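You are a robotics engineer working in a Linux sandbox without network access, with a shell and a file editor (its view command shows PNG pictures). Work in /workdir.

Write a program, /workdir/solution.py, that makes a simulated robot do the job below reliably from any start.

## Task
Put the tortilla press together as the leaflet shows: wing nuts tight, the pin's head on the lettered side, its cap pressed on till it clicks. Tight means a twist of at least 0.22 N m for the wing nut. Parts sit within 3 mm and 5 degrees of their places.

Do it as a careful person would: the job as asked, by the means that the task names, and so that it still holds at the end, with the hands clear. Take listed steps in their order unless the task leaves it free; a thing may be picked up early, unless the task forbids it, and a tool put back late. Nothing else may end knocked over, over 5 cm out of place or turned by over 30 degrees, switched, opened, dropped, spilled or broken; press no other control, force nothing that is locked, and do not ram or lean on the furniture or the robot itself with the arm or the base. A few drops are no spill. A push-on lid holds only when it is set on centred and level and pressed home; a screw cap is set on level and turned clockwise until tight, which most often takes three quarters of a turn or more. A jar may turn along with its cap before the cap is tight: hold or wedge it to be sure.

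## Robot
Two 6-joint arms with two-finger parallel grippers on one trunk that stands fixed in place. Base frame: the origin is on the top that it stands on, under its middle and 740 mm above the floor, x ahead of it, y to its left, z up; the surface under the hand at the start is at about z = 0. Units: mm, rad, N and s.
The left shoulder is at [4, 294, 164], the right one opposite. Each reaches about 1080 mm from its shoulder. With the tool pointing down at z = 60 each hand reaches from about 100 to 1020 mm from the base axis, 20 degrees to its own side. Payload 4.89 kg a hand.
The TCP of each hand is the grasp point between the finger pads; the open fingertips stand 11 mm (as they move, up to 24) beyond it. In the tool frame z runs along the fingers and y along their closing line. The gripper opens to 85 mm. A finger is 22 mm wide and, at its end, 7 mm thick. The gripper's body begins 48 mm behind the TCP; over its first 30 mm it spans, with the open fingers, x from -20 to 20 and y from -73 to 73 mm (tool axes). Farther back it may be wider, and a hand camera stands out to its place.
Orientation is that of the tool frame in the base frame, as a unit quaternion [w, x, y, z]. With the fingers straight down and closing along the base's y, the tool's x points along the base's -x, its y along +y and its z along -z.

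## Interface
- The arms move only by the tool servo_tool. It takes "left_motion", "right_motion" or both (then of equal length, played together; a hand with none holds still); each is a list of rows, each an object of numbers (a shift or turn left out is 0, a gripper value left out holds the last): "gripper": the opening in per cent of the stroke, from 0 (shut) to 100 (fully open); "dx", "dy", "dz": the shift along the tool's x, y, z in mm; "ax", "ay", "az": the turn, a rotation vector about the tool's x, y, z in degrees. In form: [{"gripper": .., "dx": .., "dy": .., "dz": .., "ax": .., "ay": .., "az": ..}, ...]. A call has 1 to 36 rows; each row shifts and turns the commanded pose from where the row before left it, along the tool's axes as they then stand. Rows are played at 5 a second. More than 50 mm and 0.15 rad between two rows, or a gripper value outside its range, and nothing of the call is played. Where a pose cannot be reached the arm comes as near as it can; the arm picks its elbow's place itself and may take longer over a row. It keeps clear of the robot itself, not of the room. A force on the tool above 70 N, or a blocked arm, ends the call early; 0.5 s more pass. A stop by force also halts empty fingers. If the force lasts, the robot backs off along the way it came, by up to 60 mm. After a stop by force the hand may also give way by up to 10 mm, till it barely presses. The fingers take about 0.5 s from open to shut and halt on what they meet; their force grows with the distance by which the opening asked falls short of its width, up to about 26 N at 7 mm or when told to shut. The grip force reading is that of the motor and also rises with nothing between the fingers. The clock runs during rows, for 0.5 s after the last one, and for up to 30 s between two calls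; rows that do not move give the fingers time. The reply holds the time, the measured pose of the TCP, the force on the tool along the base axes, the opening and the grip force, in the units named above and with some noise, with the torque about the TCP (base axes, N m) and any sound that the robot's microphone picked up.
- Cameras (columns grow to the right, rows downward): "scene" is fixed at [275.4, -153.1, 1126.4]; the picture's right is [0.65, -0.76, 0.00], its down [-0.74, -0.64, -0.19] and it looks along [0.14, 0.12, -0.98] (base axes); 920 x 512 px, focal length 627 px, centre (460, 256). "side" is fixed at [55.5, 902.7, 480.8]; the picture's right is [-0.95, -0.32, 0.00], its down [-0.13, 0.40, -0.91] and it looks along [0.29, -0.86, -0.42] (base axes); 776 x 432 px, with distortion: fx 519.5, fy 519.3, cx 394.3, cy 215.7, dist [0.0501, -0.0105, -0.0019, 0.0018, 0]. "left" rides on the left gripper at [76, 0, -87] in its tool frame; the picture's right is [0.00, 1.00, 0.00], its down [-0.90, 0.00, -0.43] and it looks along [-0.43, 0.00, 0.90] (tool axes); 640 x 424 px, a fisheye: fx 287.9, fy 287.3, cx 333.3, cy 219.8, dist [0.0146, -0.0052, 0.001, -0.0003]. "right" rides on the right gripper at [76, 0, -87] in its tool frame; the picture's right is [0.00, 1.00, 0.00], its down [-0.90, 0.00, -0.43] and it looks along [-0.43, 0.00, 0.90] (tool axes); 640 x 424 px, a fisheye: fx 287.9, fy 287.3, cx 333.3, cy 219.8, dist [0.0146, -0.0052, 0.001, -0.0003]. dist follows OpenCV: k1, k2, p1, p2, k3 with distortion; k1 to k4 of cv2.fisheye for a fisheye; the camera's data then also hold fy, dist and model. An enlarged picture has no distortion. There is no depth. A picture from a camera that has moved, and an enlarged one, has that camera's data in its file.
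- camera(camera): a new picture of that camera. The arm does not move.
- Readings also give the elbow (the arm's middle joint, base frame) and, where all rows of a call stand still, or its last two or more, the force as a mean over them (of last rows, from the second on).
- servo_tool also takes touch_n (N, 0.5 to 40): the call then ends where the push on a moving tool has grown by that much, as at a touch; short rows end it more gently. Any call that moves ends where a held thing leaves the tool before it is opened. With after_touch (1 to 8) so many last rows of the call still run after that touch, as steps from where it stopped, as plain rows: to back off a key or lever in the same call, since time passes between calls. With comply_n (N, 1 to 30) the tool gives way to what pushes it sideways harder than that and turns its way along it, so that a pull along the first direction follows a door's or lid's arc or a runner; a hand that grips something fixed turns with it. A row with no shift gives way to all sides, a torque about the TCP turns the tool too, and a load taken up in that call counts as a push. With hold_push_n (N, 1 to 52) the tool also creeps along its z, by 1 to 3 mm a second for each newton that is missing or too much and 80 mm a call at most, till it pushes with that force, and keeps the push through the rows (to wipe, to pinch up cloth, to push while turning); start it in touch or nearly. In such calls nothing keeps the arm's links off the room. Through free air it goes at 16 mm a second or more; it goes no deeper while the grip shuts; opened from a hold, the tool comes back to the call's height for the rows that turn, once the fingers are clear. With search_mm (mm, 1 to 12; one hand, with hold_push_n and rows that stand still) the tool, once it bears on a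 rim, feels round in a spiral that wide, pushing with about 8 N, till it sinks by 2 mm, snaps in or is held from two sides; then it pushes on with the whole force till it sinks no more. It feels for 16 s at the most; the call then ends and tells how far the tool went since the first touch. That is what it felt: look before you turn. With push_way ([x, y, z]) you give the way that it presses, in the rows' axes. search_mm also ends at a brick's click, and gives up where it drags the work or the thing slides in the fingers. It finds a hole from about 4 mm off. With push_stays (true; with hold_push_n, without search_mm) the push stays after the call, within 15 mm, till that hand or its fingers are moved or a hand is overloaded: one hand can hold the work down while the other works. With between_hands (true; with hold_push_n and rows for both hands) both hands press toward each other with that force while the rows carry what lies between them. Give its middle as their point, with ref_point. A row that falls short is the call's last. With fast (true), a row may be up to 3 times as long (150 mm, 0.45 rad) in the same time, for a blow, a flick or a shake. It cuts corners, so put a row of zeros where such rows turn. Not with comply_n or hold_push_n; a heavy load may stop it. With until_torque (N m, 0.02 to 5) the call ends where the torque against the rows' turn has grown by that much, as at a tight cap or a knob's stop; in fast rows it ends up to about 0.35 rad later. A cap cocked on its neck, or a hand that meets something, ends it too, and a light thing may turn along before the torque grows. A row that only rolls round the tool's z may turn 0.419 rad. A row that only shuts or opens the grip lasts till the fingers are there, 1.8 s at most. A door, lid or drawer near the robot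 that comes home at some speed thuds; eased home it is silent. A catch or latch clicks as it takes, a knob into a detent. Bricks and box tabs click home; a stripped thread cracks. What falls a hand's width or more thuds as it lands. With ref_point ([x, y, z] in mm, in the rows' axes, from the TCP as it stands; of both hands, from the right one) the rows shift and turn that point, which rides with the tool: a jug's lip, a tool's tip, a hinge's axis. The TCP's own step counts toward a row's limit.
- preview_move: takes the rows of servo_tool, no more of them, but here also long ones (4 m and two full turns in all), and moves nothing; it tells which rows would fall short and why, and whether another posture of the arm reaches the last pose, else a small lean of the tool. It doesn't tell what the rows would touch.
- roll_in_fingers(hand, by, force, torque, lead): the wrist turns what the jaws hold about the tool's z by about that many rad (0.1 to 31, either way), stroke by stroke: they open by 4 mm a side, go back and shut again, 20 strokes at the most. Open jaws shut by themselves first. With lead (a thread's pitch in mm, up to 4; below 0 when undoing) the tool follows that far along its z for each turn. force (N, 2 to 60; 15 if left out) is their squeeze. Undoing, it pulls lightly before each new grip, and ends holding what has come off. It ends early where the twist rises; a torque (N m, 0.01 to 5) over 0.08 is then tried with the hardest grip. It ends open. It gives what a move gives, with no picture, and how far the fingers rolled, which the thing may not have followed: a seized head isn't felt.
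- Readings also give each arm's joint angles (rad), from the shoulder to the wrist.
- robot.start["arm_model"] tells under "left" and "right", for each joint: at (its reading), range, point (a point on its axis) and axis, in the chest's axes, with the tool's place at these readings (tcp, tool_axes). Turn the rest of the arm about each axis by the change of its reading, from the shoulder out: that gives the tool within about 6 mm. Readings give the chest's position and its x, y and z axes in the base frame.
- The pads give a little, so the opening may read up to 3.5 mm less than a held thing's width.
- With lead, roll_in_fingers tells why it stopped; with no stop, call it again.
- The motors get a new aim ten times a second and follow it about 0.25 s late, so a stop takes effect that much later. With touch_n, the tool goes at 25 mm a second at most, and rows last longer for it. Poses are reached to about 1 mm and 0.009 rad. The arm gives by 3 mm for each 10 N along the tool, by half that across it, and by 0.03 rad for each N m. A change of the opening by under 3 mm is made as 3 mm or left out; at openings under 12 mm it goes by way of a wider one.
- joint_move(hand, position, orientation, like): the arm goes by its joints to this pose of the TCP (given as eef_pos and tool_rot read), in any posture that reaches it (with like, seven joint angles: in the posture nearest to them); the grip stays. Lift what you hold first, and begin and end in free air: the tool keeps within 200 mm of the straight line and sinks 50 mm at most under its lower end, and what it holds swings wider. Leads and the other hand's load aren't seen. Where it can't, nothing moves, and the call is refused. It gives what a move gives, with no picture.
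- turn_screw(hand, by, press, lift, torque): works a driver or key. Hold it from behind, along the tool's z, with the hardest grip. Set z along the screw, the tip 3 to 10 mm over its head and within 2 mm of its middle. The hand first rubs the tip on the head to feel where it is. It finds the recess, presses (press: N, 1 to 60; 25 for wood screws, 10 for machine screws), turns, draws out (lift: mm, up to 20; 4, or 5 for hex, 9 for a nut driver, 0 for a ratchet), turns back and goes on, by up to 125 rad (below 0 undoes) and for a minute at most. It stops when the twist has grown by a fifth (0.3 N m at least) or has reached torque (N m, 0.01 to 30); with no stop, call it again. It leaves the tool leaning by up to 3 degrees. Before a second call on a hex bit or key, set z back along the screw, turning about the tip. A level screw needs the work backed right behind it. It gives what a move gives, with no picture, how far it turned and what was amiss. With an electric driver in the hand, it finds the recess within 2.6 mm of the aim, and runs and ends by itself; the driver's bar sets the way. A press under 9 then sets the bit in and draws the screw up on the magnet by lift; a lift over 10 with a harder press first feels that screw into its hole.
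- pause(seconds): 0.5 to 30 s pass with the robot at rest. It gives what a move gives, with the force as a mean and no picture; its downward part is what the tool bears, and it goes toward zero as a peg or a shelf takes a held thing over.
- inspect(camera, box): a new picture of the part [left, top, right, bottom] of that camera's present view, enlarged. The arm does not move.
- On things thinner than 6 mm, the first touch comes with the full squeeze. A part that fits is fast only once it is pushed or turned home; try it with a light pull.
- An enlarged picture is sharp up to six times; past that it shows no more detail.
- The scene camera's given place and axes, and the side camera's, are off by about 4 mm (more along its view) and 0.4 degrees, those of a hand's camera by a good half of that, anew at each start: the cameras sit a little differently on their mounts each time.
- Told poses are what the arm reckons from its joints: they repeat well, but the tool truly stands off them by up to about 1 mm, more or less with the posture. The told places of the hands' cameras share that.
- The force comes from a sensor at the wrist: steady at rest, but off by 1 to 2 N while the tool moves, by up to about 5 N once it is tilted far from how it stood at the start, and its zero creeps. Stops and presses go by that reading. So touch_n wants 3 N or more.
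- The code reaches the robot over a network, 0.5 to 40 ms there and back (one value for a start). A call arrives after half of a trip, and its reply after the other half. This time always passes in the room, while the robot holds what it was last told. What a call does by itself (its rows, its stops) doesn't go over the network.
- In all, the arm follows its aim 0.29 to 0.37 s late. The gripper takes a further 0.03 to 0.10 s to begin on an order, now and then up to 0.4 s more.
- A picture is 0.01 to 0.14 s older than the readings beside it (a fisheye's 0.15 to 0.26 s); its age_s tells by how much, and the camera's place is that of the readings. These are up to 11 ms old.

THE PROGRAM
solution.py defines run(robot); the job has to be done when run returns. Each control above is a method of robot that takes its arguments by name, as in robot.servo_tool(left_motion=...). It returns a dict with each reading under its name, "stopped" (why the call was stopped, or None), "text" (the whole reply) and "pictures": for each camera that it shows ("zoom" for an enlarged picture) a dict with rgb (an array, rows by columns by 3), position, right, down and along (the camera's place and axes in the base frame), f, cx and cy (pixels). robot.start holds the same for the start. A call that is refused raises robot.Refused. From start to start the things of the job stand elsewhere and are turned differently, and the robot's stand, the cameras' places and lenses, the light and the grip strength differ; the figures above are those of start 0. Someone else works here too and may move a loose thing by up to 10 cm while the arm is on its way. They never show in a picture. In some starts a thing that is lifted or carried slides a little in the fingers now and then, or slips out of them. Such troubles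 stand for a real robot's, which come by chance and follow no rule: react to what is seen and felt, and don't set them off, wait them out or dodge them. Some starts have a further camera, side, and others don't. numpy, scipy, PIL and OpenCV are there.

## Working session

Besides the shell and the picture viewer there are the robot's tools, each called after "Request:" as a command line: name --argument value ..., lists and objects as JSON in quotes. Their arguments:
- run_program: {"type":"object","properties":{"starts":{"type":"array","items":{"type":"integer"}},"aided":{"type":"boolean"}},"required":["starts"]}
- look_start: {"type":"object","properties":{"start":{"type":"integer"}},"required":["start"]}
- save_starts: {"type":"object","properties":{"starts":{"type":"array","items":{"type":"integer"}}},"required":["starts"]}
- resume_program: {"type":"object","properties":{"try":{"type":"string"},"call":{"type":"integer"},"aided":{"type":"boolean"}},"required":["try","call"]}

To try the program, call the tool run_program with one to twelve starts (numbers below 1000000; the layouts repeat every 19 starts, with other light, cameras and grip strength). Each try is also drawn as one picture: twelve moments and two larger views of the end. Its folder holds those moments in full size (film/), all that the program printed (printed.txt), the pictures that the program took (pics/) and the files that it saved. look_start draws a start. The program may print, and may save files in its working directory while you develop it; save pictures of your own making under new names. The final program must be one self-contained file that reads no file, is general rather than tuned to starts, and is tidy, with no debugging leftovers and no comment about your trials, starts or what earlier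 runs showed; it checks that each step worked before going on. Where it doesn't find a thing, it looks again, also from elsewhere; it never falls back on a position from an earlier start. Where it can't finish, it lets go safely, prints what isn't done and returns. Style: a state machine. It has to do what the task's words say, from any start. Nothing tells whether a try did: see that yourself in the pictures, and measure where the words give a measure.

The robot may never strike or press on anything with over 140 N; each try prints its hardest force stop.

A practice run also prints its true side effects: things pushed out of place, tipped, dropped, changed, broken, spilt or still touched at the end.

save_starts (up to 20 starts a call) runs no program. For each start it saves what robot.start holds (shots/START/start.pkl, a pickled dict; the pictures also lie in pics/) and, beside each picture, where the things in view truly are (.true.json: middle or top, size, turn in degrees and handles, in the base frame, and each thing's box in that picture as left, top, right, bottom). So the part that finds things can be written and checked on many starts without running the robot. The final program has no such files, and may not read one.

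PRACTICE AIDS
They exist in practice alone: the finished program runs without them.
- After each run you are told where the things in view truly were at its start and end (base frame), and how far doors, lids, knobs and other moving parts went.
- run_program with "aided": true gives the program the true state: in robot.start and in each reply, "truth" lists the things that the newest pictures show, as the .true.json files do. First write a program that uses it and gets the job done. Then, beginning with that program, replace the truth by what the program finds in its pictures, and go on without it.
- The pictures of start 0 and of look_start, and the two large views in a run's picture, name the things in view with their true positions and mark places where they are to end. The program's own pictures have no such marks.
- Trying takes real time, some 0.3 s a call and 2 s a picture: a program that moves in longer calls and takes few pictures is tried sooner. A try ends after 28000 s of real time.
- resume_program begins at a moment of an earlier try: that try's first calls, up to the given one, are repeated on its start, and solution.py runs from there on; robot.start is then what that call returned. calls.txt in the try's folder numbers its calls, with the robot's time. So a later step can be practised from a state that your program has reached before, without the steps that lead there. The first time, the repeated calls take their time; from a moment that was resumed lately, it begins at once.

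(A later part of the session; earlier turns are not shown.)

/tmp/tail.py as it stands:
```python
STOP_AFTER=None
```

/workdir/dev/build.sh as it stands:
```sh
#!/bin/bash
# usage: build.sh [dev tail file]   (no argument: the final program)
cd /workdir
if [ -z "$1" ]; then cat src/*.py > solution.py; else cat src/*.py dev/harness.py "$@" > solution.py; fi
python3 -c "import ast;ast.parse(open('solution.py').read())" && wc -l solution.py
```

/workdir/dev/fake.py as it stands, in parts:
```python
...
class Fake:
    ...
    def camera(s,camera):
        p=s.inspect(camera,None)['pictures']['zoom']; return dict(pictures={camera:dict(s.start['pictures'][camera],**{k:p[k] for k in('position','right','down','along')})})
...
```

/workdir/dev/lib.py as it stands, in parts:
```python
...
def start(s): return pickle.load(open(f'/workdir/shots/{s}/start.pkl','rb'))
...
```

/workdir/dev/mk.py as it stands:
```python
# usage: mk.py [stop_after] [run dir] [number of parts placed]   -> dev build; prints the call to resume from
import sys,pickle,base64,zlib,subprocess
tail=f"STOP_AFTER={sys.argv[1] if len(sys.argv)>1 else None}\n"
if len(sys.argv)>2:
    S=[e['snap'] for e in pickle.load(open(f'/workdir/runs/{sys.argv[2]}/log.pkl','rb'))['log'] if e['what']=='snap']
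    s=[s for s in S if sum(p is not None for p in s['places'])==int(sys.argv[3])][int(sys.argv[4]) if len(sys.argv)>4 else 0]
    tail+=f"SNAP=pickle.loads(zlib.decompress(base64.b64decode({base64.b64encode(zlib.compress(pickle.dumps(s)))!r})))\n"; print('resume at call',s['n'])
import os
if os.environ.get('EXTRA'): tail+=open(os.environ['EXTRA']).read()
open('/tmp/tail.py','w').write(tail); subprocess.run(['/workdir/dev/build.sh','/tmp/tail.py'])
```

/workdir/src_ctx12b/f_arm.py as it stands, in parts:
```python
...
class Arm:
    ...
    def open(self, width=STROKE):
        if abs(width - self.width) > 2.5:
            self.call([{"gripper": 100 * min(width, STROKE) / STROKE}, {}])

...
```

Request:
run_program --starts '[93,75,76,77,78,79,80,81,83,84]'

```text
start 93: the program ran to its end; ended at 1100 s after 526 calls; force stops 0; side effects: none; picture: runs/051_start93/film.png
truly, at the start (base frame, mm): press base middle [396.0, 52.0, 56.0], turned -88.0 degrees; top plate middle [418.0, 380.0, 38.0], turned -89.0 degrees; press lever middle [268.0, 378.0, 22.0], turned -89.0 degrees; lever pin middle [390.0, -305.0, 21.0], turned -90.0 degrees; bearing block middle [472.0, -160.0, 22.0], turned -19.0 degrees; washer middle [398.0, -180.0, 19.0], turned 0.0 degrees; bearing block middle [485.0, -349.0, 22.0], turned -9.0 degrees; washer middle [398.0, -240.0, 19.0], turned 0.0 degrees; pin cap middle [528.0, -266.0, 9.0], turned -163.0 degrees; wing nut middle [552.0, -209.0, 10.0], turned 136.0 degrees; wing nut middle [342.0, -381.0, 10.0], turned -105.0 degrees; press leaflet middle [618.0, 58.0, 133.0], turned -89.0 degrees; fittings board middle [378.0, -240.0, 11.0], turned -90.0 degrees
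truly, at the end (base frame, mm): press base middle [395.0, 51.0, 56.0], turned -88.0 degrees; top plate middle [395.0, 41.0, 52.0], turned -88.0 degrees; press lever middle [395.0, 59.0, 92.0], turned -88.0 degrees; lever pin middle [389.0, 178.0, 91.0], turned -88.0 degrees; bearing block middle [343.0, -72.0, 36.0], turned -88.0 degrees; washer middle [455.0, -82.0, 49.0], turned 31.0 degrees; bearing block middle [455.0, -68.0, 36.0], turned -88.0 degrees; washer middle [343.0, -85.0, 49.0], turned 60.0 degrees; pin cap middle [432.0, 180.0, 91.0], turned 92.0 degrees; wing nut middle [455.0, -81.0, 60.0], turned 88.0 degrees; wing nut middle [343.0, -85.0, 60.0], turned -28.0 degrees; plate board middle [378.0, 379.0, 5.0], turned -89.0 degrees

start 75: the program ran to its end; ended at 1291 s after 586 calls; force stops 0; side effects: none; picture: runs/051_start75/film.png
truly, at the start (base frame, mm): press base middle [395.0, 61.0, 56.0], turned -88.0 degrees; top plate middle [429.0, 413.0, 38.0], turned -6.0 degrees; press lever middle [214.0, 162.0, 12.0], turned -92.0 degrees; lever pin middle [390.0, -305.0, 21.0], turned -90.0 degrees; bearing block middle [230.0, -216.0, 12.0], turned 91.0 degrees; washer middle [398.0, -180.0, 19.0], turned 0.0 degrees; bearing block middle [496.0, -256.0, 22.0], turned 14.0 degrees; washer middle [398.0, -240.0, 19.0], turned 0.0 degrees; pin cap middle [460.0, -383.0, 9.0], turned 177.0 degrees; wing nut middle [244.0, -88.0, 10.0], turned 83.0 degrees; wing nut middle [210.0, -152.0, 10.0], turned 103.0 degrees; press leaflet middle [627.0, 56.0, 133.0], turned -92.0 degrees; fittings board middle [378.0, -240.0, 11.0], turned -90.0 degrees
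truly, at the end (base frame, mm): press base middle [394.0, 60.0, 56.0], turned -89.0 degrees; top plate middle [395.0, 51.0, 52.0], turned -89.0 degrees; press lever middle [395.0, 69.0, 92.0], turned -89.0 degrees; lever pin middle [391.0, 188.0, 91.0], turned -89.0 degrees; bearing block middle [341.0, -62.0, 36.0], turned -89.0 degrees; washer middle [342.0, -75.0, 49.0], turned 76.0 degrees; bearing block middle [453.0, -59.0, 36.0], turned -89.0 degrees; washer middle [454.0, -72.0, 49.0], turned 59.0 degrees; pin cap middle [434.0, 189.0, 91.0], turned -89.0 degrees; wing nut middle [453.0, -72.0, 60.0], turned -2.0 degrees; wing nut middle [341.0, -75.0, 60.0], turned 103.0 degrees; plate board middle [398.0, 387.0, 5.0], turned -91.0 degrees
setback: a close look does not show the washer
setback: no way to take the washer
setback: a close look does not show the washer
setback: a close look does not show the washer
setback: the washer was not found

start 76: the program ran to its end; ended at 1083 s after 520 calls; force stops 0; side effects: none; picture: runs/051_start76/film.png
truly, at the start (base frame, mm): press base middle [386.0, 58.0, 56.0], turned -91.0 degrees; top plate middle [398.0, 358.0, 38.0], turned -93.0 degrees; press lever middle [248.0, 334.0, 22.0], turned -89.0 degrees; lever pin middle [379.0, -308.0, 21.0], turned -86.0 degrees; bearing block middle [246.0, -227.0, 22.0], turned 107.0 degrees; washer middle [380.0, -182.0, 19.0], turned 4.0 degrees; bearing block middle [479.0, -267.0, 22.0], turned 74.0 degrees; washer middle [384.0, -242.0, 19.0], turned 4.0 degrees; pin cap middle [374.0, -402.0, 9.0], turned -112.0 degrees; wing nut middle [279.0, -132.0, 10.0], turned -170.0 degrees; wing nut middle [192.0, -144.0, 10.0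], turned 58.0 degrees; press leaflet middle [628.0, 52.0, 133.0], turned -89.0 degrees; fittings board middle [364.0, -244.0, 11.0], turned -86.0 degrees
truly, at the end (base frame, mm): press base middle [386.0, 57.0, 56.0], turned -91.0 degrees; top plate middle [386.0, 48.0, 52.0], turned -91.0 degrees; press lever middle [386.0, 66.0, 92.0], turned -91.0 degrees; lever pin middle [387.0, 185.0, 91.0], turned -91.0 degrees; bearing block middle [328.0, -62.0, 36.0], turned -91.0 degrees; washer middle [439.0, -78.0, 49.0], turned 55.0 degrees; bearing block middle [439.0, -65.0, 36.0], turned -92.0 degrees; washer middle [327.0, -76.0, 49.0], turned 91.0 degrees; pin cap middle [430.0, 184.0, 91.0], turned 89.0 degrees; wing nut middle [327.0, -76.0, 60.0], turned 86.0 degrees; wing nut middle [439.0, -78.0, 60.0], turned 5.0 degrees; plate board middle [387.0, 373.0, 5.0], turned -89.0 degrees

start 77: the program ran to its end; ended at 1176 s after 554 calls; force stops 0; side effects: none; picture: runs/051_start77/film.png
truly, at the start (base frame, mm): press base middle [350.0, 34.0, 56.0], turned 175.0 degrees; top plate middle [431.0, 416.0, 38.0], turned -89.0 degrees; press lever middle [261.0, 358.0, 22.0], turned -78.0 degrees; lever pin middle [389.0, -305.0, 21.0], turned -90.0 degrees; bearing block middle [299.0, -243.0, 22.0], turned -25.0 degrees; washer middle [398.0, -180.0, 19.0], turned 0.0 degrees; bearing block middle [212.0, -200.0, 12.0], turned 147.0 degrees; washer middle [398.0, -240.0, 19.0], turned 0.0 degrees; pin cap middle [427.0, -112.0, 10.0], turned -177.0 degrees; wing nut middle [532.0, -235.0, 10.0], turned 102.0 degrees; wing nut middle [446.0, -343.0, 20.0], turned -179.0 degrees; press leaflet middle [631.0,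 93.0, 133.0], turned -90.0 degrees; fittings board middle [378.0, -240.0, 11.0], turned -90.0 degrees
truly, at the end (base frame, mm): press base middle [349.0, 33.0, 56.0], turned 176.0 degrees; top plate middle [340.0, 34.0, 52.0], turned 176.0 degrees; press lever middle [358.0, 31.0, 92.0], turned 175.0 degrees; lever pin middle [476.0, 25.0, 91.0], turned 176.0 degrees; bearing block middle [233.0, 98.0, 36.0], turned 176.0 degrees; washer middle [211.0, -13.0, 49.0], turned -23.0 degrees; bearing block middle [224.0, -14.0, 36.0], turned 176.0 degrees; washer middle [220.0, 99.0, 49.0], turned -27.0 degrees; pin cap middle [473.0, -18.0, 91.0], turned -4.0 degrees; wing nut middle [220.0, 99.0, 60.0], turned -146.0 degrees; wing nut middle [211.0, -13.0, 60.0], turned -149.0 degrees; plate board middle [391.0, 415.0, 5.0], turned -89.0 degrees
setback: the plate slipped out of the fingers
setback: the nut slipped out of the fingers

start 78: the program ran to its end; ended at 1096 s after 527 calls; force stops 0; side effects: none; picture: runs/051_start78/film.png
truly, at the start (base frame, mm): press base middle [371.0, 70.0, 56.0], turned -95.0 degrees; top plate middle [429.0, 396.0, 38.0], turned -89.0 degrees; press lever middle [215.0, 462.0, 19.0], turned -114.0 degrees; lever pin middle [383.0, -309.0, 21.0], turned -86.0 degrees; bearing block middle [431.0, -132.0, 22.0], turned 91.0 degrees; washer middle [382.0, -184.0, 19.0], turned 4.0 degrees; bearing block middle [541.0, -325.0, 12.0], turned -45.0 degrees; washer middle [387.0, -244.0, 19.0], turned 4.0 degrees; pin cap middle [531.0, -263.0, 9.0], turned 71.0 degrees; wing nut middle [236.0, -69.0, 10.0], turned 102.0 degrees; wing nut middle [240.0, -357.0, 11.0], turned 6.0 degrees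; press leaflet middle [631.0, 74.0, 133.0], turned -89.0 degrees; fittings board middle [367.0, -245.0, 11.0], turned -86.0 degrees; plate board middle [389.0, 395.0, 5.0], turned -89.0 degrees
truly, at the end (base frame, mm): press base middle [371.0, 70.0, 56.0], turned -95.0 degrees; top plate middle [370.0, 61.0, 52.0], turned -95.0 degrees; press lever middle [371.0, 78.0, 92.0], turned -95.0 degrees; lever pin middle [381.0, 198.0, 91.0], turned -95.0 degrees; bearing block middle [305.0, -46.0, 36.0], turned -95.0 degrees; washer middle [415.0, -69.0, 49.0], turned 73.0 degrees; bearing block middle [416.0, -55.0, 36.0], turned -96.0 degrees; washer middle [304.0, -59.0, 49.0], turned 88.0 degrees; pin cap middle [423.0, 194.0, 91.0], turned 85.0 degrees; wing nut middle [414.0, -69.0, 60.0], turned 101.0 degrees; wing nut middle [303.0, -58.0, 60.0], turned 106.0 degrees; plate board middle [389.0, 395.0, 5.0], turned -89.0 degrees

start 79: the program ran to its end; ended at 1122 s after 543 calls; force stops 0; side effects: none; picture: runs/051_start79/film.png
truly, at the start (base frame, mm): press base middle [398.0, -29.0, 56.0], turned -90.0 degrees; top plate middle [418.0, 307.0, 38.0], turned -89.0 degrees; press lever middle [253.0, 381.0, 22.0], turned 81.0 degrees; lever pin middle [356.0, -408.0, 21.0], turned -88.0 degrees; bearing block middle [279.0, -500.0, 12.0], turned 110.0 degrees; washer middle [361.0, -283.0, 19.0], turned 2.0 degrees; bearing block middle [235.0, -182.0, 12.0], turned 9.0 degrees; washer middle [363.0, -343.0, 19.0], turned 2.0 degrees; pin cap middle [388.0, -495.0, 10.0], turned -153.0 degrees; wing nut middle [366.0, -504.0, 10.0], turned -16.0 degrees; wing nut middle [275.0, -375.0, 20.0], turned -103.0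 degrees; fittings board middle [343.0, -343.0, 11.0], turned -88.0 degrees; press leaflet middle [618.0, -16.0, 133.0], turned -89.0 degrees
truly, at the end (base frame, mm): press base middle [396.0, -30.0, 56.0], turned -91.0 degrees; top plate middle [396.0, -39.0, 52.0], turned -90.0 degrees; press lever middle [397.0, -21.0, 92.0], turned -91.0 degrees; lever pin middle [396.0, 98.0, 91.0], turned -91.0 degrees; bearing block middle [451.0, -151.0, 36.0], turned -91.0 degrees; washer middle [451.0, -165.0, 49.0], turned 90.0 degrees; bearing block middle [339.0, -150.0, 36.0], turned -91.0 degrees; washer middle [339.0, -164.0, 49.0], turned 111.0 degrees; pin cap middle [439.0, 98.0, 91.0], turned 89.0 degrees; wing nut middle [339.0, -163.0, 60.0], turned -33.0 degrees; wing nut middle [451.0, -164.0, 60.0], turned -23.0 degrees; fittings board middle [343.0, -343.0, 11.0], turned -88.0 degrees

start 80: the program ran to its end; ended at 1305 s after 628 calls; force stops 0; side effects: none; picture: runs/051_start80/film.png
truly, at the start (base frame, mm): press base middle [321.0, 64.0, 56.0], turned -90.0 degrees; top plate middle [384.0, 380.0, 38.0], turned -91.0 degrees; press lever middle [234.0, 383.0, 22.0], turned -91.0 degrees; lever pin middle [339.0, -305.0, 21.0], turned -90.0 degrees; bearing block middle [132.0, -70.0, 12.0], turned 168.0 degrees; washer middle [348.0, -180.0, 19.0], turned 0.0 degrees; bearing block middle [204.0, -387.0, 12.0], turned -14.0 degrees; washer middle [348.0, -240.0, 19.0], turned 0.0 degrees; pin cap middle [460.0, -325.0, 9.0], turned -140.0 degrees; wing nut middle [426.0, -168.0, 20.0], turned -3.0 degrees; wing nut middle [306.0, -373.0, 10.0], turned 12.0 degrees; press leaflet middle [572.0, 50.0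, 133.0], turned -91.0 degrees; fittings board middle [328.0, -240.0, 11.0], turned -90.0 degrees
truly, at the end (base frame, mm): press base middle [320.0, 62.0, 56.0], turned -91.0 degrees; top plate middle [320.0, 53.0, 52.0], turned -90.0 degrees; press lever middle [320.0, 71.0, 92.0], turned -91.0 degrees; lever pin middle [320.0, 190.0, 91.0], turned -91.0 degrees; bearing block middle [375.0, -59.0, 36.0], turned -91.0 degrees; washer middle [263.0, -71.0, 49.0], turned 74.0 degrees; bearing block middle [263.0, -58.0, 36.0], turned -91.0 degrees; washer middle [375.0, -73.0, 49.0], turned 70.0 degrees; pin cap middle [363.0, 189.0, 91.0], turned -91.0 degrees; wing nut middle [263.0, -72.0, 60.0], turned 21.0 degrees; wing nut middle [375.0, -73.0, 60.0], turned -165.0 degrees; plate board middle [343.0, 381.0, 5.0], turned -91.0 degrees
setback: the washer has slid too far in the fingers
setback: the lever is no longer where it was seen
setback: the lever slipped out of the fingers

start 81: the program ran to its end; ended at 1089 s after 504 calls; force stops 0; side effects: none; picture: runs/051_start81/film.png
truly, at the start (base frame, mm): press base middle [363.0, 63.0, 56.0], turned -90.0 degrees; top plate middle [427.0, 376.0, 38.0], turned -89.0 degrees; press lever middle [277.0, 374.0, 22.0], turned -89.0 degrees; lever pin middle [393.0, -314.0, 21.0], turned -86.0 degrees; bearing block middle [478.0, -368.0, 18.0], turned -45.0 degrees; washer middle [393.0, -189.0, 19.0], turned 4.0 degrees; bearing block middle [520.0, -246.0, 12.0], turned 72.0 degrees; washer middle [397.0, -249.0, 19.0], turned 4.0 degrees; pin cap middle [462.0, -169.0, 19.0], turned 106.0 degrees; wing nut middle [188.0, -71.0, 10.0], turned 106.0 degrees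; wing nut middle [237.0, -166.0, 12.0], turned 16.0 degrees; press leaflet middle [626.0, 52.0, 133.0], turned -90.0 degrees; fittings board middle [377.0, -250.0, 11.0], turned -86.0 degrees; plate board middle [387.0, 375.0, 5.0], turned -89.0 degrees
truly, at the end (base frame, mm): press base middle [362.0, 61.0, 56.0], turned -90.0 degrees; top plate middle [363.0, 52.0, 52.0], turned -90.0 degrees; press lever middle [363.0, 70.0, 92.0], turned -90.0 degrees; lever pin middle [360.0, 189.0, 91.0], turned -90.0 degrees; bearing block middle [419.0, -60.0, 36.0], turned -90.0 degrees; washer middle [418.0, -72.0, 49.0], turned 78.0 degrees; bearing block middle [307.0, -60.0, 36.0], turned -91.0 degrees; washer middle [307.0, -73.0, 49.0], turned 78.0 degrees; pin cap middle [403.0, 189.0, 91.0], turned 90.0 degrees; wing nut middle [418.0, -73.0, 60.0], turned 13.0 degrees; wing nut middle [306.0, -73.0, 60.0], turned 8.0 degrees; plate board middle [387.0, 375.0, 5.0], turned -89.0 degrees

start 83: the program ran to its end; ended at 1288 s after 599 calls; force stops 0; side effects: none; picture: runs/051_start83/film.png
truly, at the start (base frame, mm): press base middle [389.0, 63.0, 56.0], turned 89.0 degrees; top plate middle [444.0, 403.0, 38.0], turned 15.0 degrees; press lever middle [278.0, 375.0, 22.0], turned -90.0 degrees; lever pin middle [393.0, -312.0, 21.0], turned -90.0 degrees; bearing block middle [335.0, -107.0, 12.0], turned 7.0 degrees; washer middle [401.0, -187.0, 19.0], turned 0.0 degrees; bearing block middle [236.0, -138.0, 12.0], turned -131.0 degrees; washer middle [401.0, -247.0, 19.0], turned 0.0 degrees; pin cap middle [429.0, -354.0, 19.0], turned -137.0 degrees; wing nut middle [235.0, -243.0, 10.0], turned 7.0 degrees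; wing nut middle [511.0, -299.0, 14.0], turned 2.0 degrees; press leaflet middle [623.0, 50.0, 133.0], turned -90.0 degrees; fittings board middle [381.0, -247.0, 11.0], turned -90.0 degrees; plate board middle [388.0, 375.0, 5.0], turned -90.0 degrees
truly, at the end (base frame, mm): press base middle [388.0, 64.0, 56.0], turned 89.0 degrees; top plate middle [388.0, 73.0, 52.0], turned 89.0 degrees; press lever middle [387.0, 55.0, 92.0], turned 88.0 degrees; lever pin middle [387.0, -64.0, 91.0], turned 89.0 degrees; bearing block middle [334.0, 185.0, 36.0], turned 89.0 degrees; washer middle [334.0, 198.0, 49.0], turned 67.0 degrees; bearing block middle [446.0, 183.0, 36.0], turned 89.0 degrees; washer middle [446.0, 196.0, 49.0], turned -69.0 degrees; pin cap middle [344.0, -64.0, 91.0], turned -91.0 degrees; wing nut middle [334.0, 199.0, 60.0], turned 148.0 degrees; wing nut middle [446.0, 197.0, 60.0], turned 23.0 degrees; plate board middle [388.0, 375.0, 5.0], turned -90.0 degrees
setback: a close look does not show the block

start 84: the program ran to its end; ended at 1160 s after 554 calls; force stops 1, the hardest at 70 N; side effects: none; picture: runs/051_start84/film.png
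truly, at the start (base frame, mm): press base middle [346.0, -47.0, 56.0], turned -89.0 degrees; top plate middle [358.0, 309.0, 38.0], turned -95.0 degrees; press lever middle [201.0, 105.0, 20.0], turned -91.0 degrees; lever pin middle [340.0, -405.0, 21.0], turned -90.0 degrees; bearing block middle [391.0, -461.0, 19.0], turned 107.0 degrees; washer middle [348.0, -280.0, 19.0], turned 0.0 degrees; bearing block middle [445.0, -349.0, 22.0], turned -54.0 degrees; washer middle [348.0, -340.0, 19.0], turned 0.0 degrees; pin cap middle [169.0, -184.0, 9.0], turned -71.0 degrees; wing nut middle [145.0, -230.0, 10.0], turned 1.0 degrees; wing nut middle [237.0, -317.0, 20.0], turned -48.0 degrees; press leaflet middle [573.0, -50.0, 133.0], turned -90.0 degrees; fittings board middle [328.0, -340.0, 11.0], turned -90.0 degrees
truly, at the end (base frame, mm): press base middle [344.0, -49.0, 56.0], turned -90.0 degrees; top plate middle [344.0, -58.0, 52.0], turned -90.0 degrees; press lever middle [344.0, -40.0, 92.0], turned -90.0 degrees; lever pin middle [342.0, 79.0, 91.0], turned -90.0 degrees; bearing block middle [290.0, -170.0, 36.0], turned -91.0 degrees; washer middle [401.0, -183.0, 49.0], turned 15.0 degrees; bearing block middle [400.0, -169.0, 36.0], turned -90.0 degrees; washer middle [289.0, -183.0, 49.0], turned 105.0 degrees; pin cap middle [385.0, 80.0, 91.0], turned 90.0 degrees; wing nut middle [288.0, -183.0, 60.0], turned -4.0 degrees; wing nut middle [400.0, -183.0, 60.0], turned -14.0 degrees; fittings board middle [328.0, -340.0, 11.0], turned -90.0 degrees
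```

```bash
cd /workdir; head -c 600 runs/051_start84/calls.txt; echo; grep -n -i "force\b.*stop\|stopped\|blocked" runs/051_start84/calls.txt | head; ls runs/051_start84 runs/051_start84/film; cat dev/brief.sh; cat dev/harness.py | head -50
```

```text
1 4.0 s servo_tool
2 7.3 s servo_tool
3 8.7 s servo_tool
4 9.6 s servo_tool
5 9.6 s inspect
6 11.1 s servo_tool
7 11.9 s servo_tool
8 12.0 s inspect
9 12.0 s inspect
10 15.4 s servo_tool
11 16.3 s servo_tool
12 16.3 s inspect
13 17.8 s servo_tool
14 18.6 s servo_tool
15 18.6 s inspect
16 18.7 s inspect
17 21.0 s camera
18 22.5 s servo_tool
19 22.5 s inspect
20 24.8 s servo_tool
21 24.8 s inspect
22 28.1 s servo_tool
23 28.1 s inspect
24 30.5 s servo_tool
25 30.5 s inspect
26 32.8 s servo_tool
27 32.8 s inspect
28 59.8 s servo_tool
29 59.8 s inspect
30 62.0 s servo_tool
31 62.0 s inspect
32 64.
runs/051_start84:
calls.txt
film
film.png
pics
printed.txt
solution.py

runs/051_start84/film:
00_0s.png
01_70s.png
02_98s.png
03_153s.png
04_218s.png
05_281s.png
06_392s.png
07_491s.png
08_677s.png
09_932s.png
10_1040s.png
11_1160s.png
#!/bin/bash
# brief.sh run [starts]: one line per start
cd /workdir; for d in runs/$1_start*; do echo "== $d"; grep -E '^(short|thread False|screwed|pressed|setback|not done|   plan.*staging=True)|crack|thud|Traceback' $d/trace.txt | cut -c1-110 | sed -E 's/(short.* -?[0-9]+\.[0-9])[0-9]*/\1/; s/^short //; s/thread ([-0-9.]+) \[.* ([-0-9.]+) *\]/T\1,\2/; s/   plan /P/; s/staging=True //; s/ None//' | paste -sd'|' | sed 's/  */ /g; s/ on the / /g; s/ side//g'; done


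# ================================================================ DEV HARNESS
import resource, pickle, time, traceback, sys, base64, zlib
SNAP = None
class Tap:
    def __init__(s, robot):
        s.r, s.start, s.Refused, s.n, s.last, s.calls = robot, robot.start, robot.Refused, 0, robot.start, []
        if SNAP: s.start = {**robot.start, **SNAP['start']}; s.n = SNAP['n']
        s.truth = {}
        s.see(robot.start)
    def see(s, r):
        t = r.get('truth')
        if t: s.truth = t
    def __getattr__(s, name):
        f = getattr(s.r, name)
        def call(**kw):
            s.n += 1
            r = f(**kw); s.see(r)
            if 't' in r: s.last = r
            for p in r.get('pictures', {}).values(): p['call'] = s.n
            s.calls.append((s.n, name, kw, {k: v for k, v in r.items() if k != 'pictures'}))
            heard = [l for l in r.get('text', '').split('\n') if 'click' in l or 'thud' in l or 'crack' in l or 'sound' in l or 'heard' in l]
            if r.get('stopped') or heard: print(f"   [{s.n}] {str(r.get('stopped'))[11:70]} {heard or ''}")
            return r
        return call
_view_init = View.__init__
def _vi(self, picture, *a, **k):
    _view_init(self, picture, *a, **k); self.call = picture.get('call'); self.width = CUR.get('width', 85)
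View.__init__ = _vi
CUR = {}
_picture = Arm.picture
def _pic(self, box):
    CUR['width'] = round(self.width); return _picture(self, box)
Arm.picture = _pic
def shape_key(shape):
    return next((k for k, v in SHAPES.items() if v is shape), None)
def pack(view, skip=None):
    return dict(call=view.call, pose=view.pose, f=view.focal, c=view.centre + .5, tool=view.blockers[0][2], width=view.width,
                in_hand=[(shape_key(s), p) for o, s, p in view.blockers[1:] if o is not skip], capsules=view.capsules)
LOG = []
SUP = []
_support = support
def support(shape, pose, views, *a, **k):
    q = _support(shape, pose, views, *a, **k)
    if CUR.get('on'): SUP.append((q, pose, views))
    return q
def six(p): return untwist(p) * [1, 1, 1, 57.3, 57.3, 57.3]
def traced(name, subject):
    f = globals()[name]
```

View /workdir/runs/051_start84/film.png

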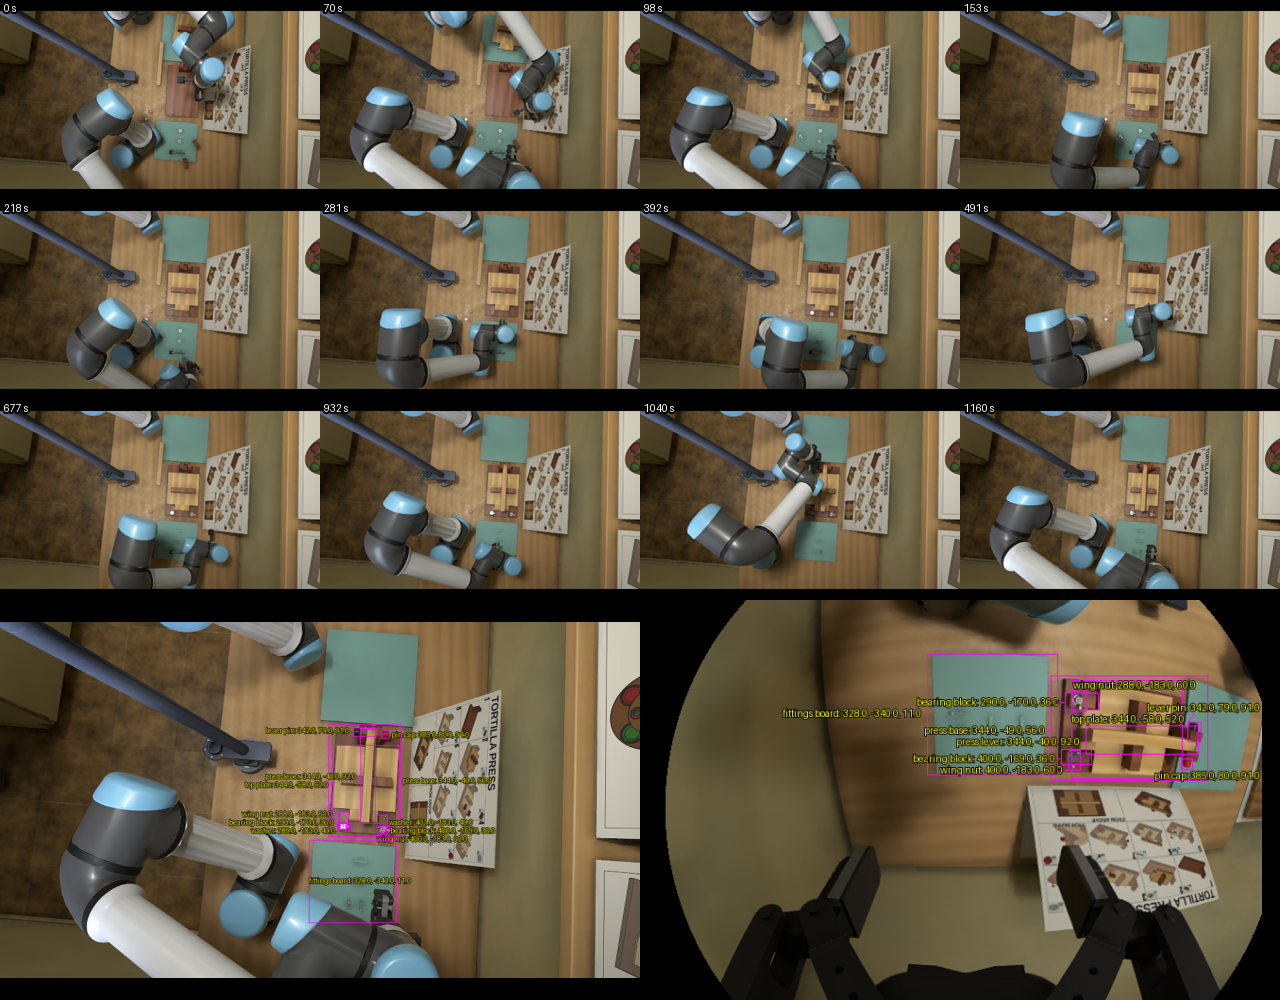

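```bash
cd /workdir && cp solution.py final_051.py && python3 dev/mk.py None
```

```text
2718 solution.py
```

Request:
run_program --starts '[84,75]' --aided true

```text
start 84: the program ran to its end; ended at 1178 s after 554 calls; force stops 0; side effects: none; picture: runs/052_start84/film.png
truly, at the start (base frame, mm): press base middle [346.0, -47.0, 56.0], turned -89.0 degrees; top plate middle [358.0, 309.0, 38.0], turned -95.0 degrees; press lever middle [201.0, 105.0, 20.0], turned -91.0 degrees; lever pin middle [340.0, -405.0, 21.0], turned -90.0 degrees; bearing block middle [391.0, -461.0, 19.0], turned 107.0 degrees; washer middle [348.0, -280.0, 19.0], turned 0.0 degrees; bearing block middle [445.0, -349.0, 22.0], turned -54.0 degrees; washer middle [348.0, -340.0, 19.0], turned 0.0 degrees; pin cap middle [169.0, -184.0, 9.0], turned -71.0 degrees; wing nut middle [145.0, -230.0, 10.0], turned 1.0 degrees; wing nut middle [237.0, -317.0, 20.0], turned -48.0 degrees; press leaflet middle [573.0, -50.0, 133.0], turned -90.0 degrees; fittings board middle [328.0, -340.0, 11.0], turned -90.0 degrees
truly, at the end (base frame, mm): press base middle [345.0, -49.0, 56.0], turned -90.0 degrees; top plate middle [345.0, -59.0, 52.0], turned -89.0 degrees; press lever middle [345.0, -40.0, 92.0], turned -90.0 degrees; lever pin middle [343.0, 79.0, 91.0], turned -90.0 degrees; bearing block middle [290.0, -171.0, 36.0], turned -90.0 degrees; washer middle [402.0, -184.0, 49.0], turned 75.0 degrees; bearing block middle [401.0, -170.0, 36.0], turned -90.0 degrees; washer middle [290.0, -184.0, 49.0], turned 108.0 degrees; pin cap middle [386.0, 79.0, 91.0], turned -90.0 degrees; wing nut middle [290.0, -184.0, 60.0], turned 3.0 degrees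; wing nut middle [402.0, -183.0, 60.0], turned 1.0 degrees; fittings board middle [328.0, -340.0, 11.0], turned -90.0 degrees
end t 1178.0 calls 554

start 75: the program ran to its end; ended at 1052 s after 504 calls; force stops 0; side effects: none; picture: runs/052_start75/film.png
truly, at the start (base frame, mm): press base middle [395.0, 61.0, 56.0], turned -88.0 degrees; top plate middle [429.0, 413.0, 38.0], turned -6.0 degrees; press lever middle [214.0, 162.0, 12.0], turned -92.0 degrees; lever pin middle [390.0, -305.0, 21.0], turned -90.0 degrees; bearing block middle [230.0, -216.0, 12.0], turned 91.0 degrees; washer middle [398.0, -180.0, 19.0], turned 0.0 degrees; bearing block middle [496.0, -256.0, 22.0], turned 14.0 degrees; washer middle [398.0, -240.0, 19.0], turned 0.0 degrees; pin cap middle [460.0, -383.0, 9.0], turned 177.0 degrees; wing nut middle [244.0, -88.0, 10.0], turned 83.0 degrees; wing nut middle [210.0, -152.0, 10.0], turned 103.0 degrees; press leaflet middle [627.0, 56.0, 133.0], turned -92.0 degrees; fittings board middle [378.0, -240.0, 11.0], turned -90.0 degrees
truly, at the end (base frame, mm): press base middle [395.0, 60.0, 56.0], turned -89.0 degrees; top plate middle [396.0, 50.0, 52.0], turned -89.0 degrees; press lever middle [395.0, 69.0, 92.0], turned -89.0 degrees; lever pin middle [391.0, 188.0, 91.0], turned -89.0 degrees; bearing block middle [341.0, -62.0, 36.0], turned -90.0 degrees; washer middle [454.0, -73.0, 49.0], turned 71.0 degrees; bearing block middle [452.0, -61.0, 36.0], turned -89.0 degrees; washer middle [342.0, -75.0, 49.0], turned 73.0 degrees; pin cap middle [434.0, 189.0, 91.0], turned -89.0 degrees; wing nut middle [453.0, -73.0, 60.0], turned -2.0 degrees; wing nut middle [341.0, -75.0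, 60.0], turned 102.0 degrees; plate board middle [398.0, 387.0, 5.0], turned -91.0 degrees
end t 1052.3 calls 504
```

```bash
cd /workdir && dev/brief.sh 052 && python3 - <<'EOF'
import numpy as np,pickle,difflib
def rd(d):
    L=[l.split() for l in open(f'runs/{d}/calls.txt')]; t=np.array([float(l[1]) for l in L]); return [l[3] for l in L],np.diff(t,prepend=0)
a,ta=rd('051_start84'); b,tb=rd('052_start84')
for op in difflib.SequenceMatcher(None,a,b,autojunk=False).get_opcodes():
    if op[0]!='equal': print(op)
print([ (i+1,round(x,1),round(y,1)) for i,(x,y) in enumerate(zip(ta,tb)) if abs(x-y)>0.7 and a[i]==b[i] and i<330])
EOF
grep -E "^(choose|pick|insert|screw|press|stage|align|verify|back_pin) " runs/052_start84/trace.txt | cut -c1-40 | paste -sd'|'
```

```text
== runs/052_start75
0.1|-0.1|0.3|3.1|2.7|5.5|screwed True torque 0.37|5.6|screwed True torque 0.36|-0.1|0.0|0.4|pressed True -0.4
== runs/052_start84
0.5|-0.7|-0.0|2.2|1.5|Pright w36 g1.6 take 1.8/16deg/o50 put 0.8/15deg|6.0|screwed True torque 0.34|Pright w36 g1.6 take 1.7/15deg/o50 put 0.8/15deg|6.1|screwed True torque 0.37|0.7|Pright w22 g2.4 take 2.9/15deg/o36 put 0.9/20deg|0.4|1.1|pressed True 0.6
('insert', 66, 66, 66, 68)
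('delete', 105, 107, 107, 107)
('insert', 135, 135, 135, 142)
('insert', 192, 192, 199, 201)
('insert', 214, 214, 223, 224)
('delete', 242, 243, 252, 252)
('delete', 247, 251, 256, 256)
('delete', 486, 487, 491, 491)
('delete', 546, 550, 550, 550)
[(28, np.float64(27.0), np.float64(23.5)), (74, np.float64(6.0), np.float64(1.8)), (77, np.float64(1.7), np.float64(3.4)), (79, np.float64(5.6), np.float64(1.7)), (82, np.float64(1.7), np.float64(3.9)), (87, np.float64(1.3), np.float64(2.2)), (89, np.float64(2.1), np.float64(1.4)), (90, np.float64(3.8), np.float64(1.7)), (92, np.float64(2.6), np.float64(3.9)), (137, np.float64(6.3), np.float64(2.1)), (138, np.float64(1.2), np.float64(2.0)), (140, np.float64(1.4), np.float64(2.1)), (143, np.float64(1.8), np.float64(6.1)), (145, np.float64(2.3), np.float64(1.3)), (150, np.float64(4.8), np.float64(2.1)), (157, np.float64(1.4), np.float64(5.0)), (159, np.float64(3.9), np.float64(1.7)), (161, np.float64(2.7), np.float64(1.6)), (166, np.float64(2.1), np.float64(3.9)), (168, np.float64(1.5), np.float64(2.6)), (170, np.float64(2.3), np.float64(4.0)), (176, np.float64(2.5), np.float64(1.3)), (181, np.float64(5.2), np.float64(1.8)), (183, np.float64(1.7), np.float64(2.7)), (188, np.float64(1.4), np.float64(5.6)), (190, np.float64(3.8), np.float64(1.8)), (192, np.float64(2.7), np.float64(1.9)), (198, np.float64(2.8), np.float64(2.0)), (199, np.float64(1.5), np.float64(3.9)), (200, np.float64(1.2), np.float64(2.2)), (203, np.float64(1.7), np.float64(4.8)), (211, np.float64(4.9), np.float64(1.4)), (212, np.float64(8.2), np.float64(1.7)), (216, np.float64(3.9), np.float64(2.8)), (218, np.float64(2.7), np.float64(1.9)), (220, np.float64(3.2), np.float64(5.1)), (221, np.float64(4.5), np.float64(8.3)), (222, np.float64(1.5), np.float64(3.3)), (226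, np.float64(2.9), np.float64(3.9)), (230, np.float64(5.0), np.float64(3.3)), (236, np.float64(5.6), np.float64(3.0)), (240, np.float64(2.1), np.float64(4.9)), (243, np.float64(2.7), np.float64(1.7)), (245, np.float64(5.5), np.float64(1.7)), (248, np.float64(2.1), np.float64(1.4)), (250, np.float64(1.9), np.float64(3.8)), (252, np.float64(5.9), np.float64(2.7)), (254, np.float64(1.5), np.float64(5.5)), (257, np.float64(3.5), np.float64(2.2)), (258, np.float64(3.2), np.float64(2.0)), (260, np.float64(3.2), np.float64(1.4)), (261, np.float64(3.7), np.float64(5.9)), (263, np.float64(5.9), np.float64(1.4)), (266, np.float64(4.2), np.float64(5.9)), (278, np.float64(4.7), np.float64(5.7)), (281, np.float64(4.6), np.float64(5.4)), (284, np.float64(5.9), np.float64(3.3)), (286, np.float64(1.2), np.float64(2.0)), (287, np.float64(4.3), np.float64(5.5)), (290, np.float64(1.0), np.float64(3.7)), (291, np.float64(1.3), np.float64(3.7)), (292, np.float64(0.9), np.float64(1.9)), (293, np.float64(1.3), np.float64(5.4)), (294, np.float64(0.9), np.float64(3.7)), (296, np.float64(1.3), np.float64(3.5)), (297, np.float64(1.2), np.float64(3.7)), (307, np.float64(2.2), np.float64(1.2)), (309, np.float64(2.4), np.float64(1.2)), (311, np.float64(3.9), np.float64(1.3)), (313, np.float64(5.5), np.float64(1.3)), (314, np.float64(7.9), np.float64(2.3)), (318, np.float64(3.9), np.float64(5.1)), (319, np.float64(1.4), np.float64(7.1)), (320, np.float64(2.7), np.float64(3.7)), (322, np.float64(4.5), np.float64(1.7)), (325, np.float64(1.2), np.float64(2.7)), (327, np.float64(1.3), np.float64(4.8)), (328, np.float64(2.9), np.float64(4.4)), (330, np.float64(2.2), np.float64(1.3))]
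choose call 27 t=32 cpu=26 mem=297 |verify top plate 365.1 6.1 [-364.93    6|pick call 40 t=71 cpu=28 mem=297 |align call 53 t=89 cpu=28 mem=297 |insert call 59 t=94 cpu=29 mem=297 |verify call 66 t=109 cpu=30 mem=297 |verify top plate 0.6 0.4 [-0.28 -0.06 -0|choose call 75 t=118 cpu=30 mem=297 |verify bearing block on the plain side 1|pick call 85 t=140 cpu=33 mem=297 |align call 95 t=156 cpu=34 mem=297 |insert call 98 t=159 cpu=34 mem=297 |verify call 105 t=177 cpu=34 mem=297 |verify bearing block on the plain side 0|choose call 110 t=182 cpu=35 mem=297 |verify bearing block on the lettered sid|pick call 123 t=204 cpu=40 mem=297 |align call 132 t=223 cpu=40 mem=297 |insert call 135 t=229 cpu=40 mem=297 |verify call 146 t=254 cpu=40 mem=297 |verify bearing block on the lettered sid|choose call 151 t=260 cpu=41 mem=297 |verify washer on the plain side 117.8 0.|pick call 160 t=274 cpu=43 mem=297 |align call 169 t=292 cpu=43 mem=297 |insert call 172 t=296 cpu=44 mem=297 |verify call 177 t=306 cpu=44 mem=297 |verify washer on the plain side 0.3 1.6 |choose call 182 t=311 cpu=45 mem=297 |verify washer on the lettered side 169.5|pick call 191 t=326 cpu=48 mem=297 |align call 202 t=348 cpu=49 mem=297 |insert call 205 t=353 cpu=49 mem=297 |verify call 210 t=363 cpu=49 mem=297 |verify washer on the lettered side 0.4 0|choose call 215 t=368 cpu=50 mem=297 |pick call 220 t=378 cpu=59 mem=297 |stage call 229 t=402 cpu=59 mem=297 |choose call 234 t=414 cpu=59 mem=297 |pick call 244 t=431 cpu=62 mem=297 |align call 253 t=450 cpu=63 mem=297 |insert call 256 t=455 cpu=63 mem=297 |screw call 260 t=463 cpu=63 mem=297 |choose call 312 t=609 cpu=64 mem=297 |pick call 318 t=620 cpu=71 mem=297 |stage call 326 t=641 cpu=71 mem=297 |choose call 331 t=655 cpu=71 mem=297 |pick call 341 t=671 cpu=74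 mem=297 |align call 350 t=690 cpu=74 mem=297 |insert call 353 t=695 cpu=75 mem=297 |screw call 360 t=709 cpu=75 mem=297 |choose call 410 t=843 cpu=75 mem=297 |verify lever 216.9 3.8 [-147.11 -139.75 |pick call 424 t=896 cpu=100 mem=297 |align call 436 t=914 cpu=100 mem=297 |insert call 440 t=917 cpu=101 mem=297 |verify call 444 t=928 cpu=101 mem=297 |verify lever 1.8 0.8 [-0.89  0.17 -1.53]|choose call 449 t=933 cpu=101 mem=297 |verify lever pin 488.5 0.3 [483.29  70.8|pick call 456 t=947 cpu=107 mem=297 |stage call 467 t=970 cpu=107 mem=297 |choose call 472 t=984 cpu=107 mem=297 |verify lever pin 637.9 119.2 [594.15  79|pick call 482 t=1008 cpu=110 mem=297 |align call 493 t=1026 cpu=110 mem=297 |insert call 498 t=1036 cpu=111 mem=297 |verify call 503 t=1054 cpu=111 mem=297 |verify lever pin 1.0 0.5 [-0.5   0.3  -0|choose call 508 t=1063 cpu=111 mem=297 |pick call 517 t=1095 cpu=124 mem=297 |align call 527 t=1119 cpu=125 mem=297 |back_pin call 530 t=1125 cpu=126 mem=297|insert call 534 t=1136 cpu=126 mem=297 |press call 537 t=1142 cpu=126 mem=297 |verify call 547 t=1157 cpu=126 mem=297 |verify pin cap 0.5 0.6 [-0.27 -0.01  0.3|choose call 553 t=1172 cpu=126 mem=297 
```

```bash
cd /workdir && python3 - <<'EOF'
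import numpy as np
def rd(d):
    L=[l.split() for l in open(f'runs/{d}/calls.txt')]; t=np.array([float(l[1]) for l in L]); return [l[3] for l in L],np.diff(t,prepend=0)
for d in('051_start84','052_start84'):
    a,ta=rd(d); print(d)
    print(' '.join((f'\n{i+1}:' if a[i]!='servo_tool' and a[i-1]=='servo_tool' and (i+1<len(a) and sum(x=='servo_tool' for x in a[i:i+12])>9) else '')+('i' if a[i]!='servo_tool' else f'{ta[i]:.1f}') for i in list(range(236,412))+list(range(520,554))))
EOF
cat final_051.py > solution.py; md5sum solution.py
```

```text
051_start84
i 1.6 1.7 2.1 3.9 1.4 2.7 i 5.5 
246:i i 2.1 2.1 1.9 1.4 5.9 1.8 1.5 3.2 2.3 3.5 3.2 1.5 3.2 3.7 2.1 5.9 3.2 2.1 4.2 3.9 2.1 5.4 3.7 1.5 5.0 3.9 1.5 5.4 4.1 1.8 4.7 3.7 1.5 4.6 3.7 1.8 5.9 3.9 1.2 4.3 3.7 1.5 1.0 1.3 0.9 1.3 0.9 1.2 1.3 1.2 1.3 1.3 1.2 1.3 1.2 1.3 1.3 1.2 1.3 2.2 1.3 2.4 i 3.9 i 5.5 7.9 3.7 
316:i 1.8 3.9 1.4 2.7 i 4.5 4.4 1.5 1.2 2.3 1.3 2.9 i 2.2 i 5.0 4.0 i 1.7 i 2.0 5.5 i 1.4 1.6 3.9 1.4 2.7 i 5.3 
347:i i 2.1 2.1 2.0 1.8 1.5 5.8 1.9 1.4 3.3 2.1 3.3 3.7 0.8 4.9 3.9 2.2 3.6 3.7 1.5 4.4 3.5 1.4 3.3 3.7 1.8 5.5 3.9 1.9 5.3 3.9 1.2 3.9 3.7 1.2 4.9 3.9 1.8 5.3 3.7 1.8 4.9 3.6 1.5 1.2 1.3 1.2 1.3 1.2 1.3 1.2 1.3 1.2 1.3 1.3 1.2 1.5 2.2 3.3 3.6 i 1.9 i 7.3 i 1.4 2.7 i 6.4 
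525:i i 2.3 4.2 2.9 1.4 1.5 2.0 2.1 2.0 2.1 2.1 2.0 3.1 1.4 1.5 1.4 1.5 1.3 1.2 2.0 1.3 2.2 4.2 1.2 3.2 i 2.5 i 6.4
052_start84
i 2.1 i 4.9 3.9 i 1.7 i 1.7 5.6 i 1.4 1.7 3.8 1.5 2.7 i 5.5 
255:i i 2.2 2.0 2.0 1.4 5.9 1.9 1.4 3.7 1.9 5.9 4.2 1.8 5.1 3.2 1.5 5.5 3.6 1.9 5.2 3.7 1.5 5.7 3.6 2.1 5.4 3.7 1.5 3.3 3.8 2.0 5.5 4.1 1.2 3.7 3.7 1.9 5.4 3.7 1.2 3.5 3.7 1.6 1.0 1.2 1.1 1.2 1.3 1.2 1.3 1.3 1.2 1.3 1.2 1.3 1.3 2.2 1.3 2.3 i 2.3 i 5.1 7.1 3.7 
321:i 1.7 3.9 1.4 2.7 i 4.8 4.4 1.4 1.3 2.2 1.3 3.0 i 2.1 i 4.7 3.8 i 1.8 i 1.9 5.5 i 1.5 1.6 3.9 1.4 2.7 i 5.2 
352:i i 2.1 2.1 2.0 2.1 2.0 1.9 1.4 5.9 1.9 1.4 3.5 1.2 4.3 3.3 2.2 4.2 3.3 1.8 5.5 3.5 1.2 3.7 3.2 1.9 4.5 3.7 1.3 5.8 3.3 1.4 3.5 3.9 2.0 3.7 3.7 1.2 3.5 3.6 2.1 4.9 3.6 1.3 3.2 3.7 2.1 1.0 1.2 1.3 1.3 1.2 1.3 1.2 1.3 1.3 1.2 1.7 2.3 3.3 4.5 1.4 1.6 2.1 4.1 1.4 2.7 i 6.2 
529:i i 2.2 4.1 2.9 1.4 1.5 2.9 1.5 1.4 1.5 1.5 1.4 1.5 1.2 1.4 2.0 1.3 2.2 4.2 1.4 2.5 i 6.6 i 6.3
cabaffb918da9d4324a47be5fe6ac00e  solution.py
```

```bash
cd /workdir && cat > solution.py <<'EOF'
def run(robot):
    print(robot.start.get("stopped"))
    print(robot.start.get("text"))
    robot.camera(camera="right")
EOF
```

```text
(no output)
```

Request:
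resume_program --try "051_start84" --call 361 --aided true

```text
start 84: the program ran to its end; ended at 718 s after 1 calls; force stops 1, the hardest at 70 N; side effects: press nut is still touched; picture: runs/053_start84/film.png
truly, at the start (base frame, mm): press base middle [346.0, -47.0, 56.0], turned -89.0 degrees; top plate middle [358.0, 309.0, 38.0], turned -95.0 degrees; press lever middle [201.0, 105.0, 20.0], turned -91.0 degrees; lever pin middle [340.0, -405.0, 21.0], turned -90.0 degrees; bearing block middle [391.0, -461.0, 19.0], turned 107.0 degrees; washer middle [348.0, -280.0, 19.0], turned 0.0 degrees; bearing block middle [445.0, -349.0, 22.0], turned -54.0 degrees; washer middle [348.0, -340.0, 19.0], turned 0.0 degrees; pin cap middle [169.0, -184.0, 9.0], turned -71.0 degrees; wing nut middle [145.0, -230.0, 10.0], turned 1.0 degrees; wing nut middle [237.0, -317.0, 20.0], turned -48.0 degrees; press leaflet middle [573.0, -50.0, 133.0], turned -90.0 degrees; fittings board middle [328.0, -340.0, 11.0], turned -90.0 degrees
truly, at the end (base frame, mm): press base middle [346.0, -47.0, 56.0], turned -89.0 degrees; top plate middle [346.0, -56.0, 52.0], turned -89.0 degrees; press lever middle [201.0, 105.0, 20.0], turned -91.0 degrees; lever pin middle [339.0, -405.0, 21.0], turned -90.0 degrees; bearing block middle [292.0, -169.0, 36.0], turned -89.0 degrees; washer middle [404.0, -180.0, 49.0], turned 16.0 degrees; bearing block middle [403.0, -167.0, 36.0], turned -89.0 degrees; washer middle [291.0, -182.0, 49.0], turned 107.0 degrees; pin cap middle [169.0, -184.0, 9.0], turned -71.0 degrees; wing nut middle [291.0, -182.0, 65.0], turned 50.0 degrees; wing nut middle [403.0, -180.0, 60.0], turned -14.0 degrees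; fittings board middle [328.0, -340.0, 11.0], turned -90.0 degrees; press leaflet middle [573.0, -50.0, 133.0], turned -90.0 degrees
stopped in row 1 (right hand): the force on the tool passed its limit at 70 N (the readings are from after the stop); the commanded pose is now the measured one
t: 718.2
left_eef_pos: [346.6, 419.3, 451.6]
left_tool_rot: [0.001, 0.001, 1.0, 0.001]
left_wrist_force: [-0.5, 0.6, -0.6]
left_mean force: [-0.26, 0.25, -0.72]
left_wrist_torque: [-0.06, -0.04, 0.02]
left_width: 85.1
left_gripper_force: 0.0
left_joint angles: [-0.483, -0.506, 0.0, 1.663, 1.159, 1.571, -0.485]
left_elbow: [-119.0, 317.9, 535.9]
right_eef_pos: [290.0, -182.6, 88.0]
right_tool_rot: [0.002, -0.42, 0.908, -0.001]
right_wrist_force: [-2.3, -2.5, 8.5]
right_mean force: [-1.76, -0.76, 5.83]
right_wrist_torque: [0.04, 0.05, 0.01]
right_width: 4.0
right_gripper_force: 36.9
right_joint angles: [0.386, -0.246, 0.0, 2.498, 2.255, 1.573, -0.48]
right_elbow: [-39.0, -452.0, 576.0]
right joints allow a turn about the tool's z of: [3.491, -2.443]
chest position: [-0.1, -0.1, 164.1]
chest axes: [[1.0, 0.0, 0.0001], [0.0, 1.0, 0.0], [-0.0001, 0.0, 1.0]]
stops so far: 1, the hardest at 70 N
stopped in row 1 (right hand): the force on the tool passed its limit at 70 N (the readings are from after the stop); the commanded pose is now the measured one
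```

```bash
cd /workdir && cat final_051.py > solution.py; ls -t runs | head -2; cat runs/$(ls -t runs | head -1)/printed.txt | cut -c1-600
```

```text
053_start84
052_start84
stopped in row 1 (right hand): the force on the tool passed its limit at 70 N (the readings are from after the stop); the commanded pose is now the measured one
t: 718.2
left_eef_pos: [346.6, 419.3, 451.6]
left_tool_rot: [0.001, 0.001, 1.0, 0.001]
left_wrist_force: [-0.5, 0.6, -0.6]
left_mean force: [-0.26, 0.25, -0.72]
left_wrist_torque: [-0.06, -0.04, 0.02]
left_width: 85.1
left_gripper_force: 0.0
left_joint angles: [-0.483, -0.506, 0.0, 1.663, 1.159, 1.571, -0.485]
left_elbow: [-119.0, 317.9, 535.9]
right_eef_pos: [290.0, -182.6, 88.0]
right_tool_rot: [0.002, -0.42, 0.908, -0.001]
right_wrist_force: [-2.3, -2.5, 8.5]
right_mean force: [-1.76, -0.76, 5.83]
right_wrist_torque: [0.04, 0.05, 0.01]
right_width: 4.0
right_gripper_force: 36.9
right_joint angles: [0.386, -0.246, 0.0, 2.498, 2.255, 1.573, -0.48]
right_elbow: [-39.0, -452.0, 576.0]
right joints allow a turn about the tool's z of: [3.491, -2.443]
chest position: [-0.1, -0.1, 164.1]
chest axes: [[1.0, 0.0, 0.0001], [0.0, 1.0, 0.0], [-0.0001, 0.0, 1.0]]
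stops so far: 1, the hardest at 70 N
stopped in row 1 (right hand): the force on the tool passed its limit at 70 N (the readings are from after the stop); the commanded pose is now the measured one
```

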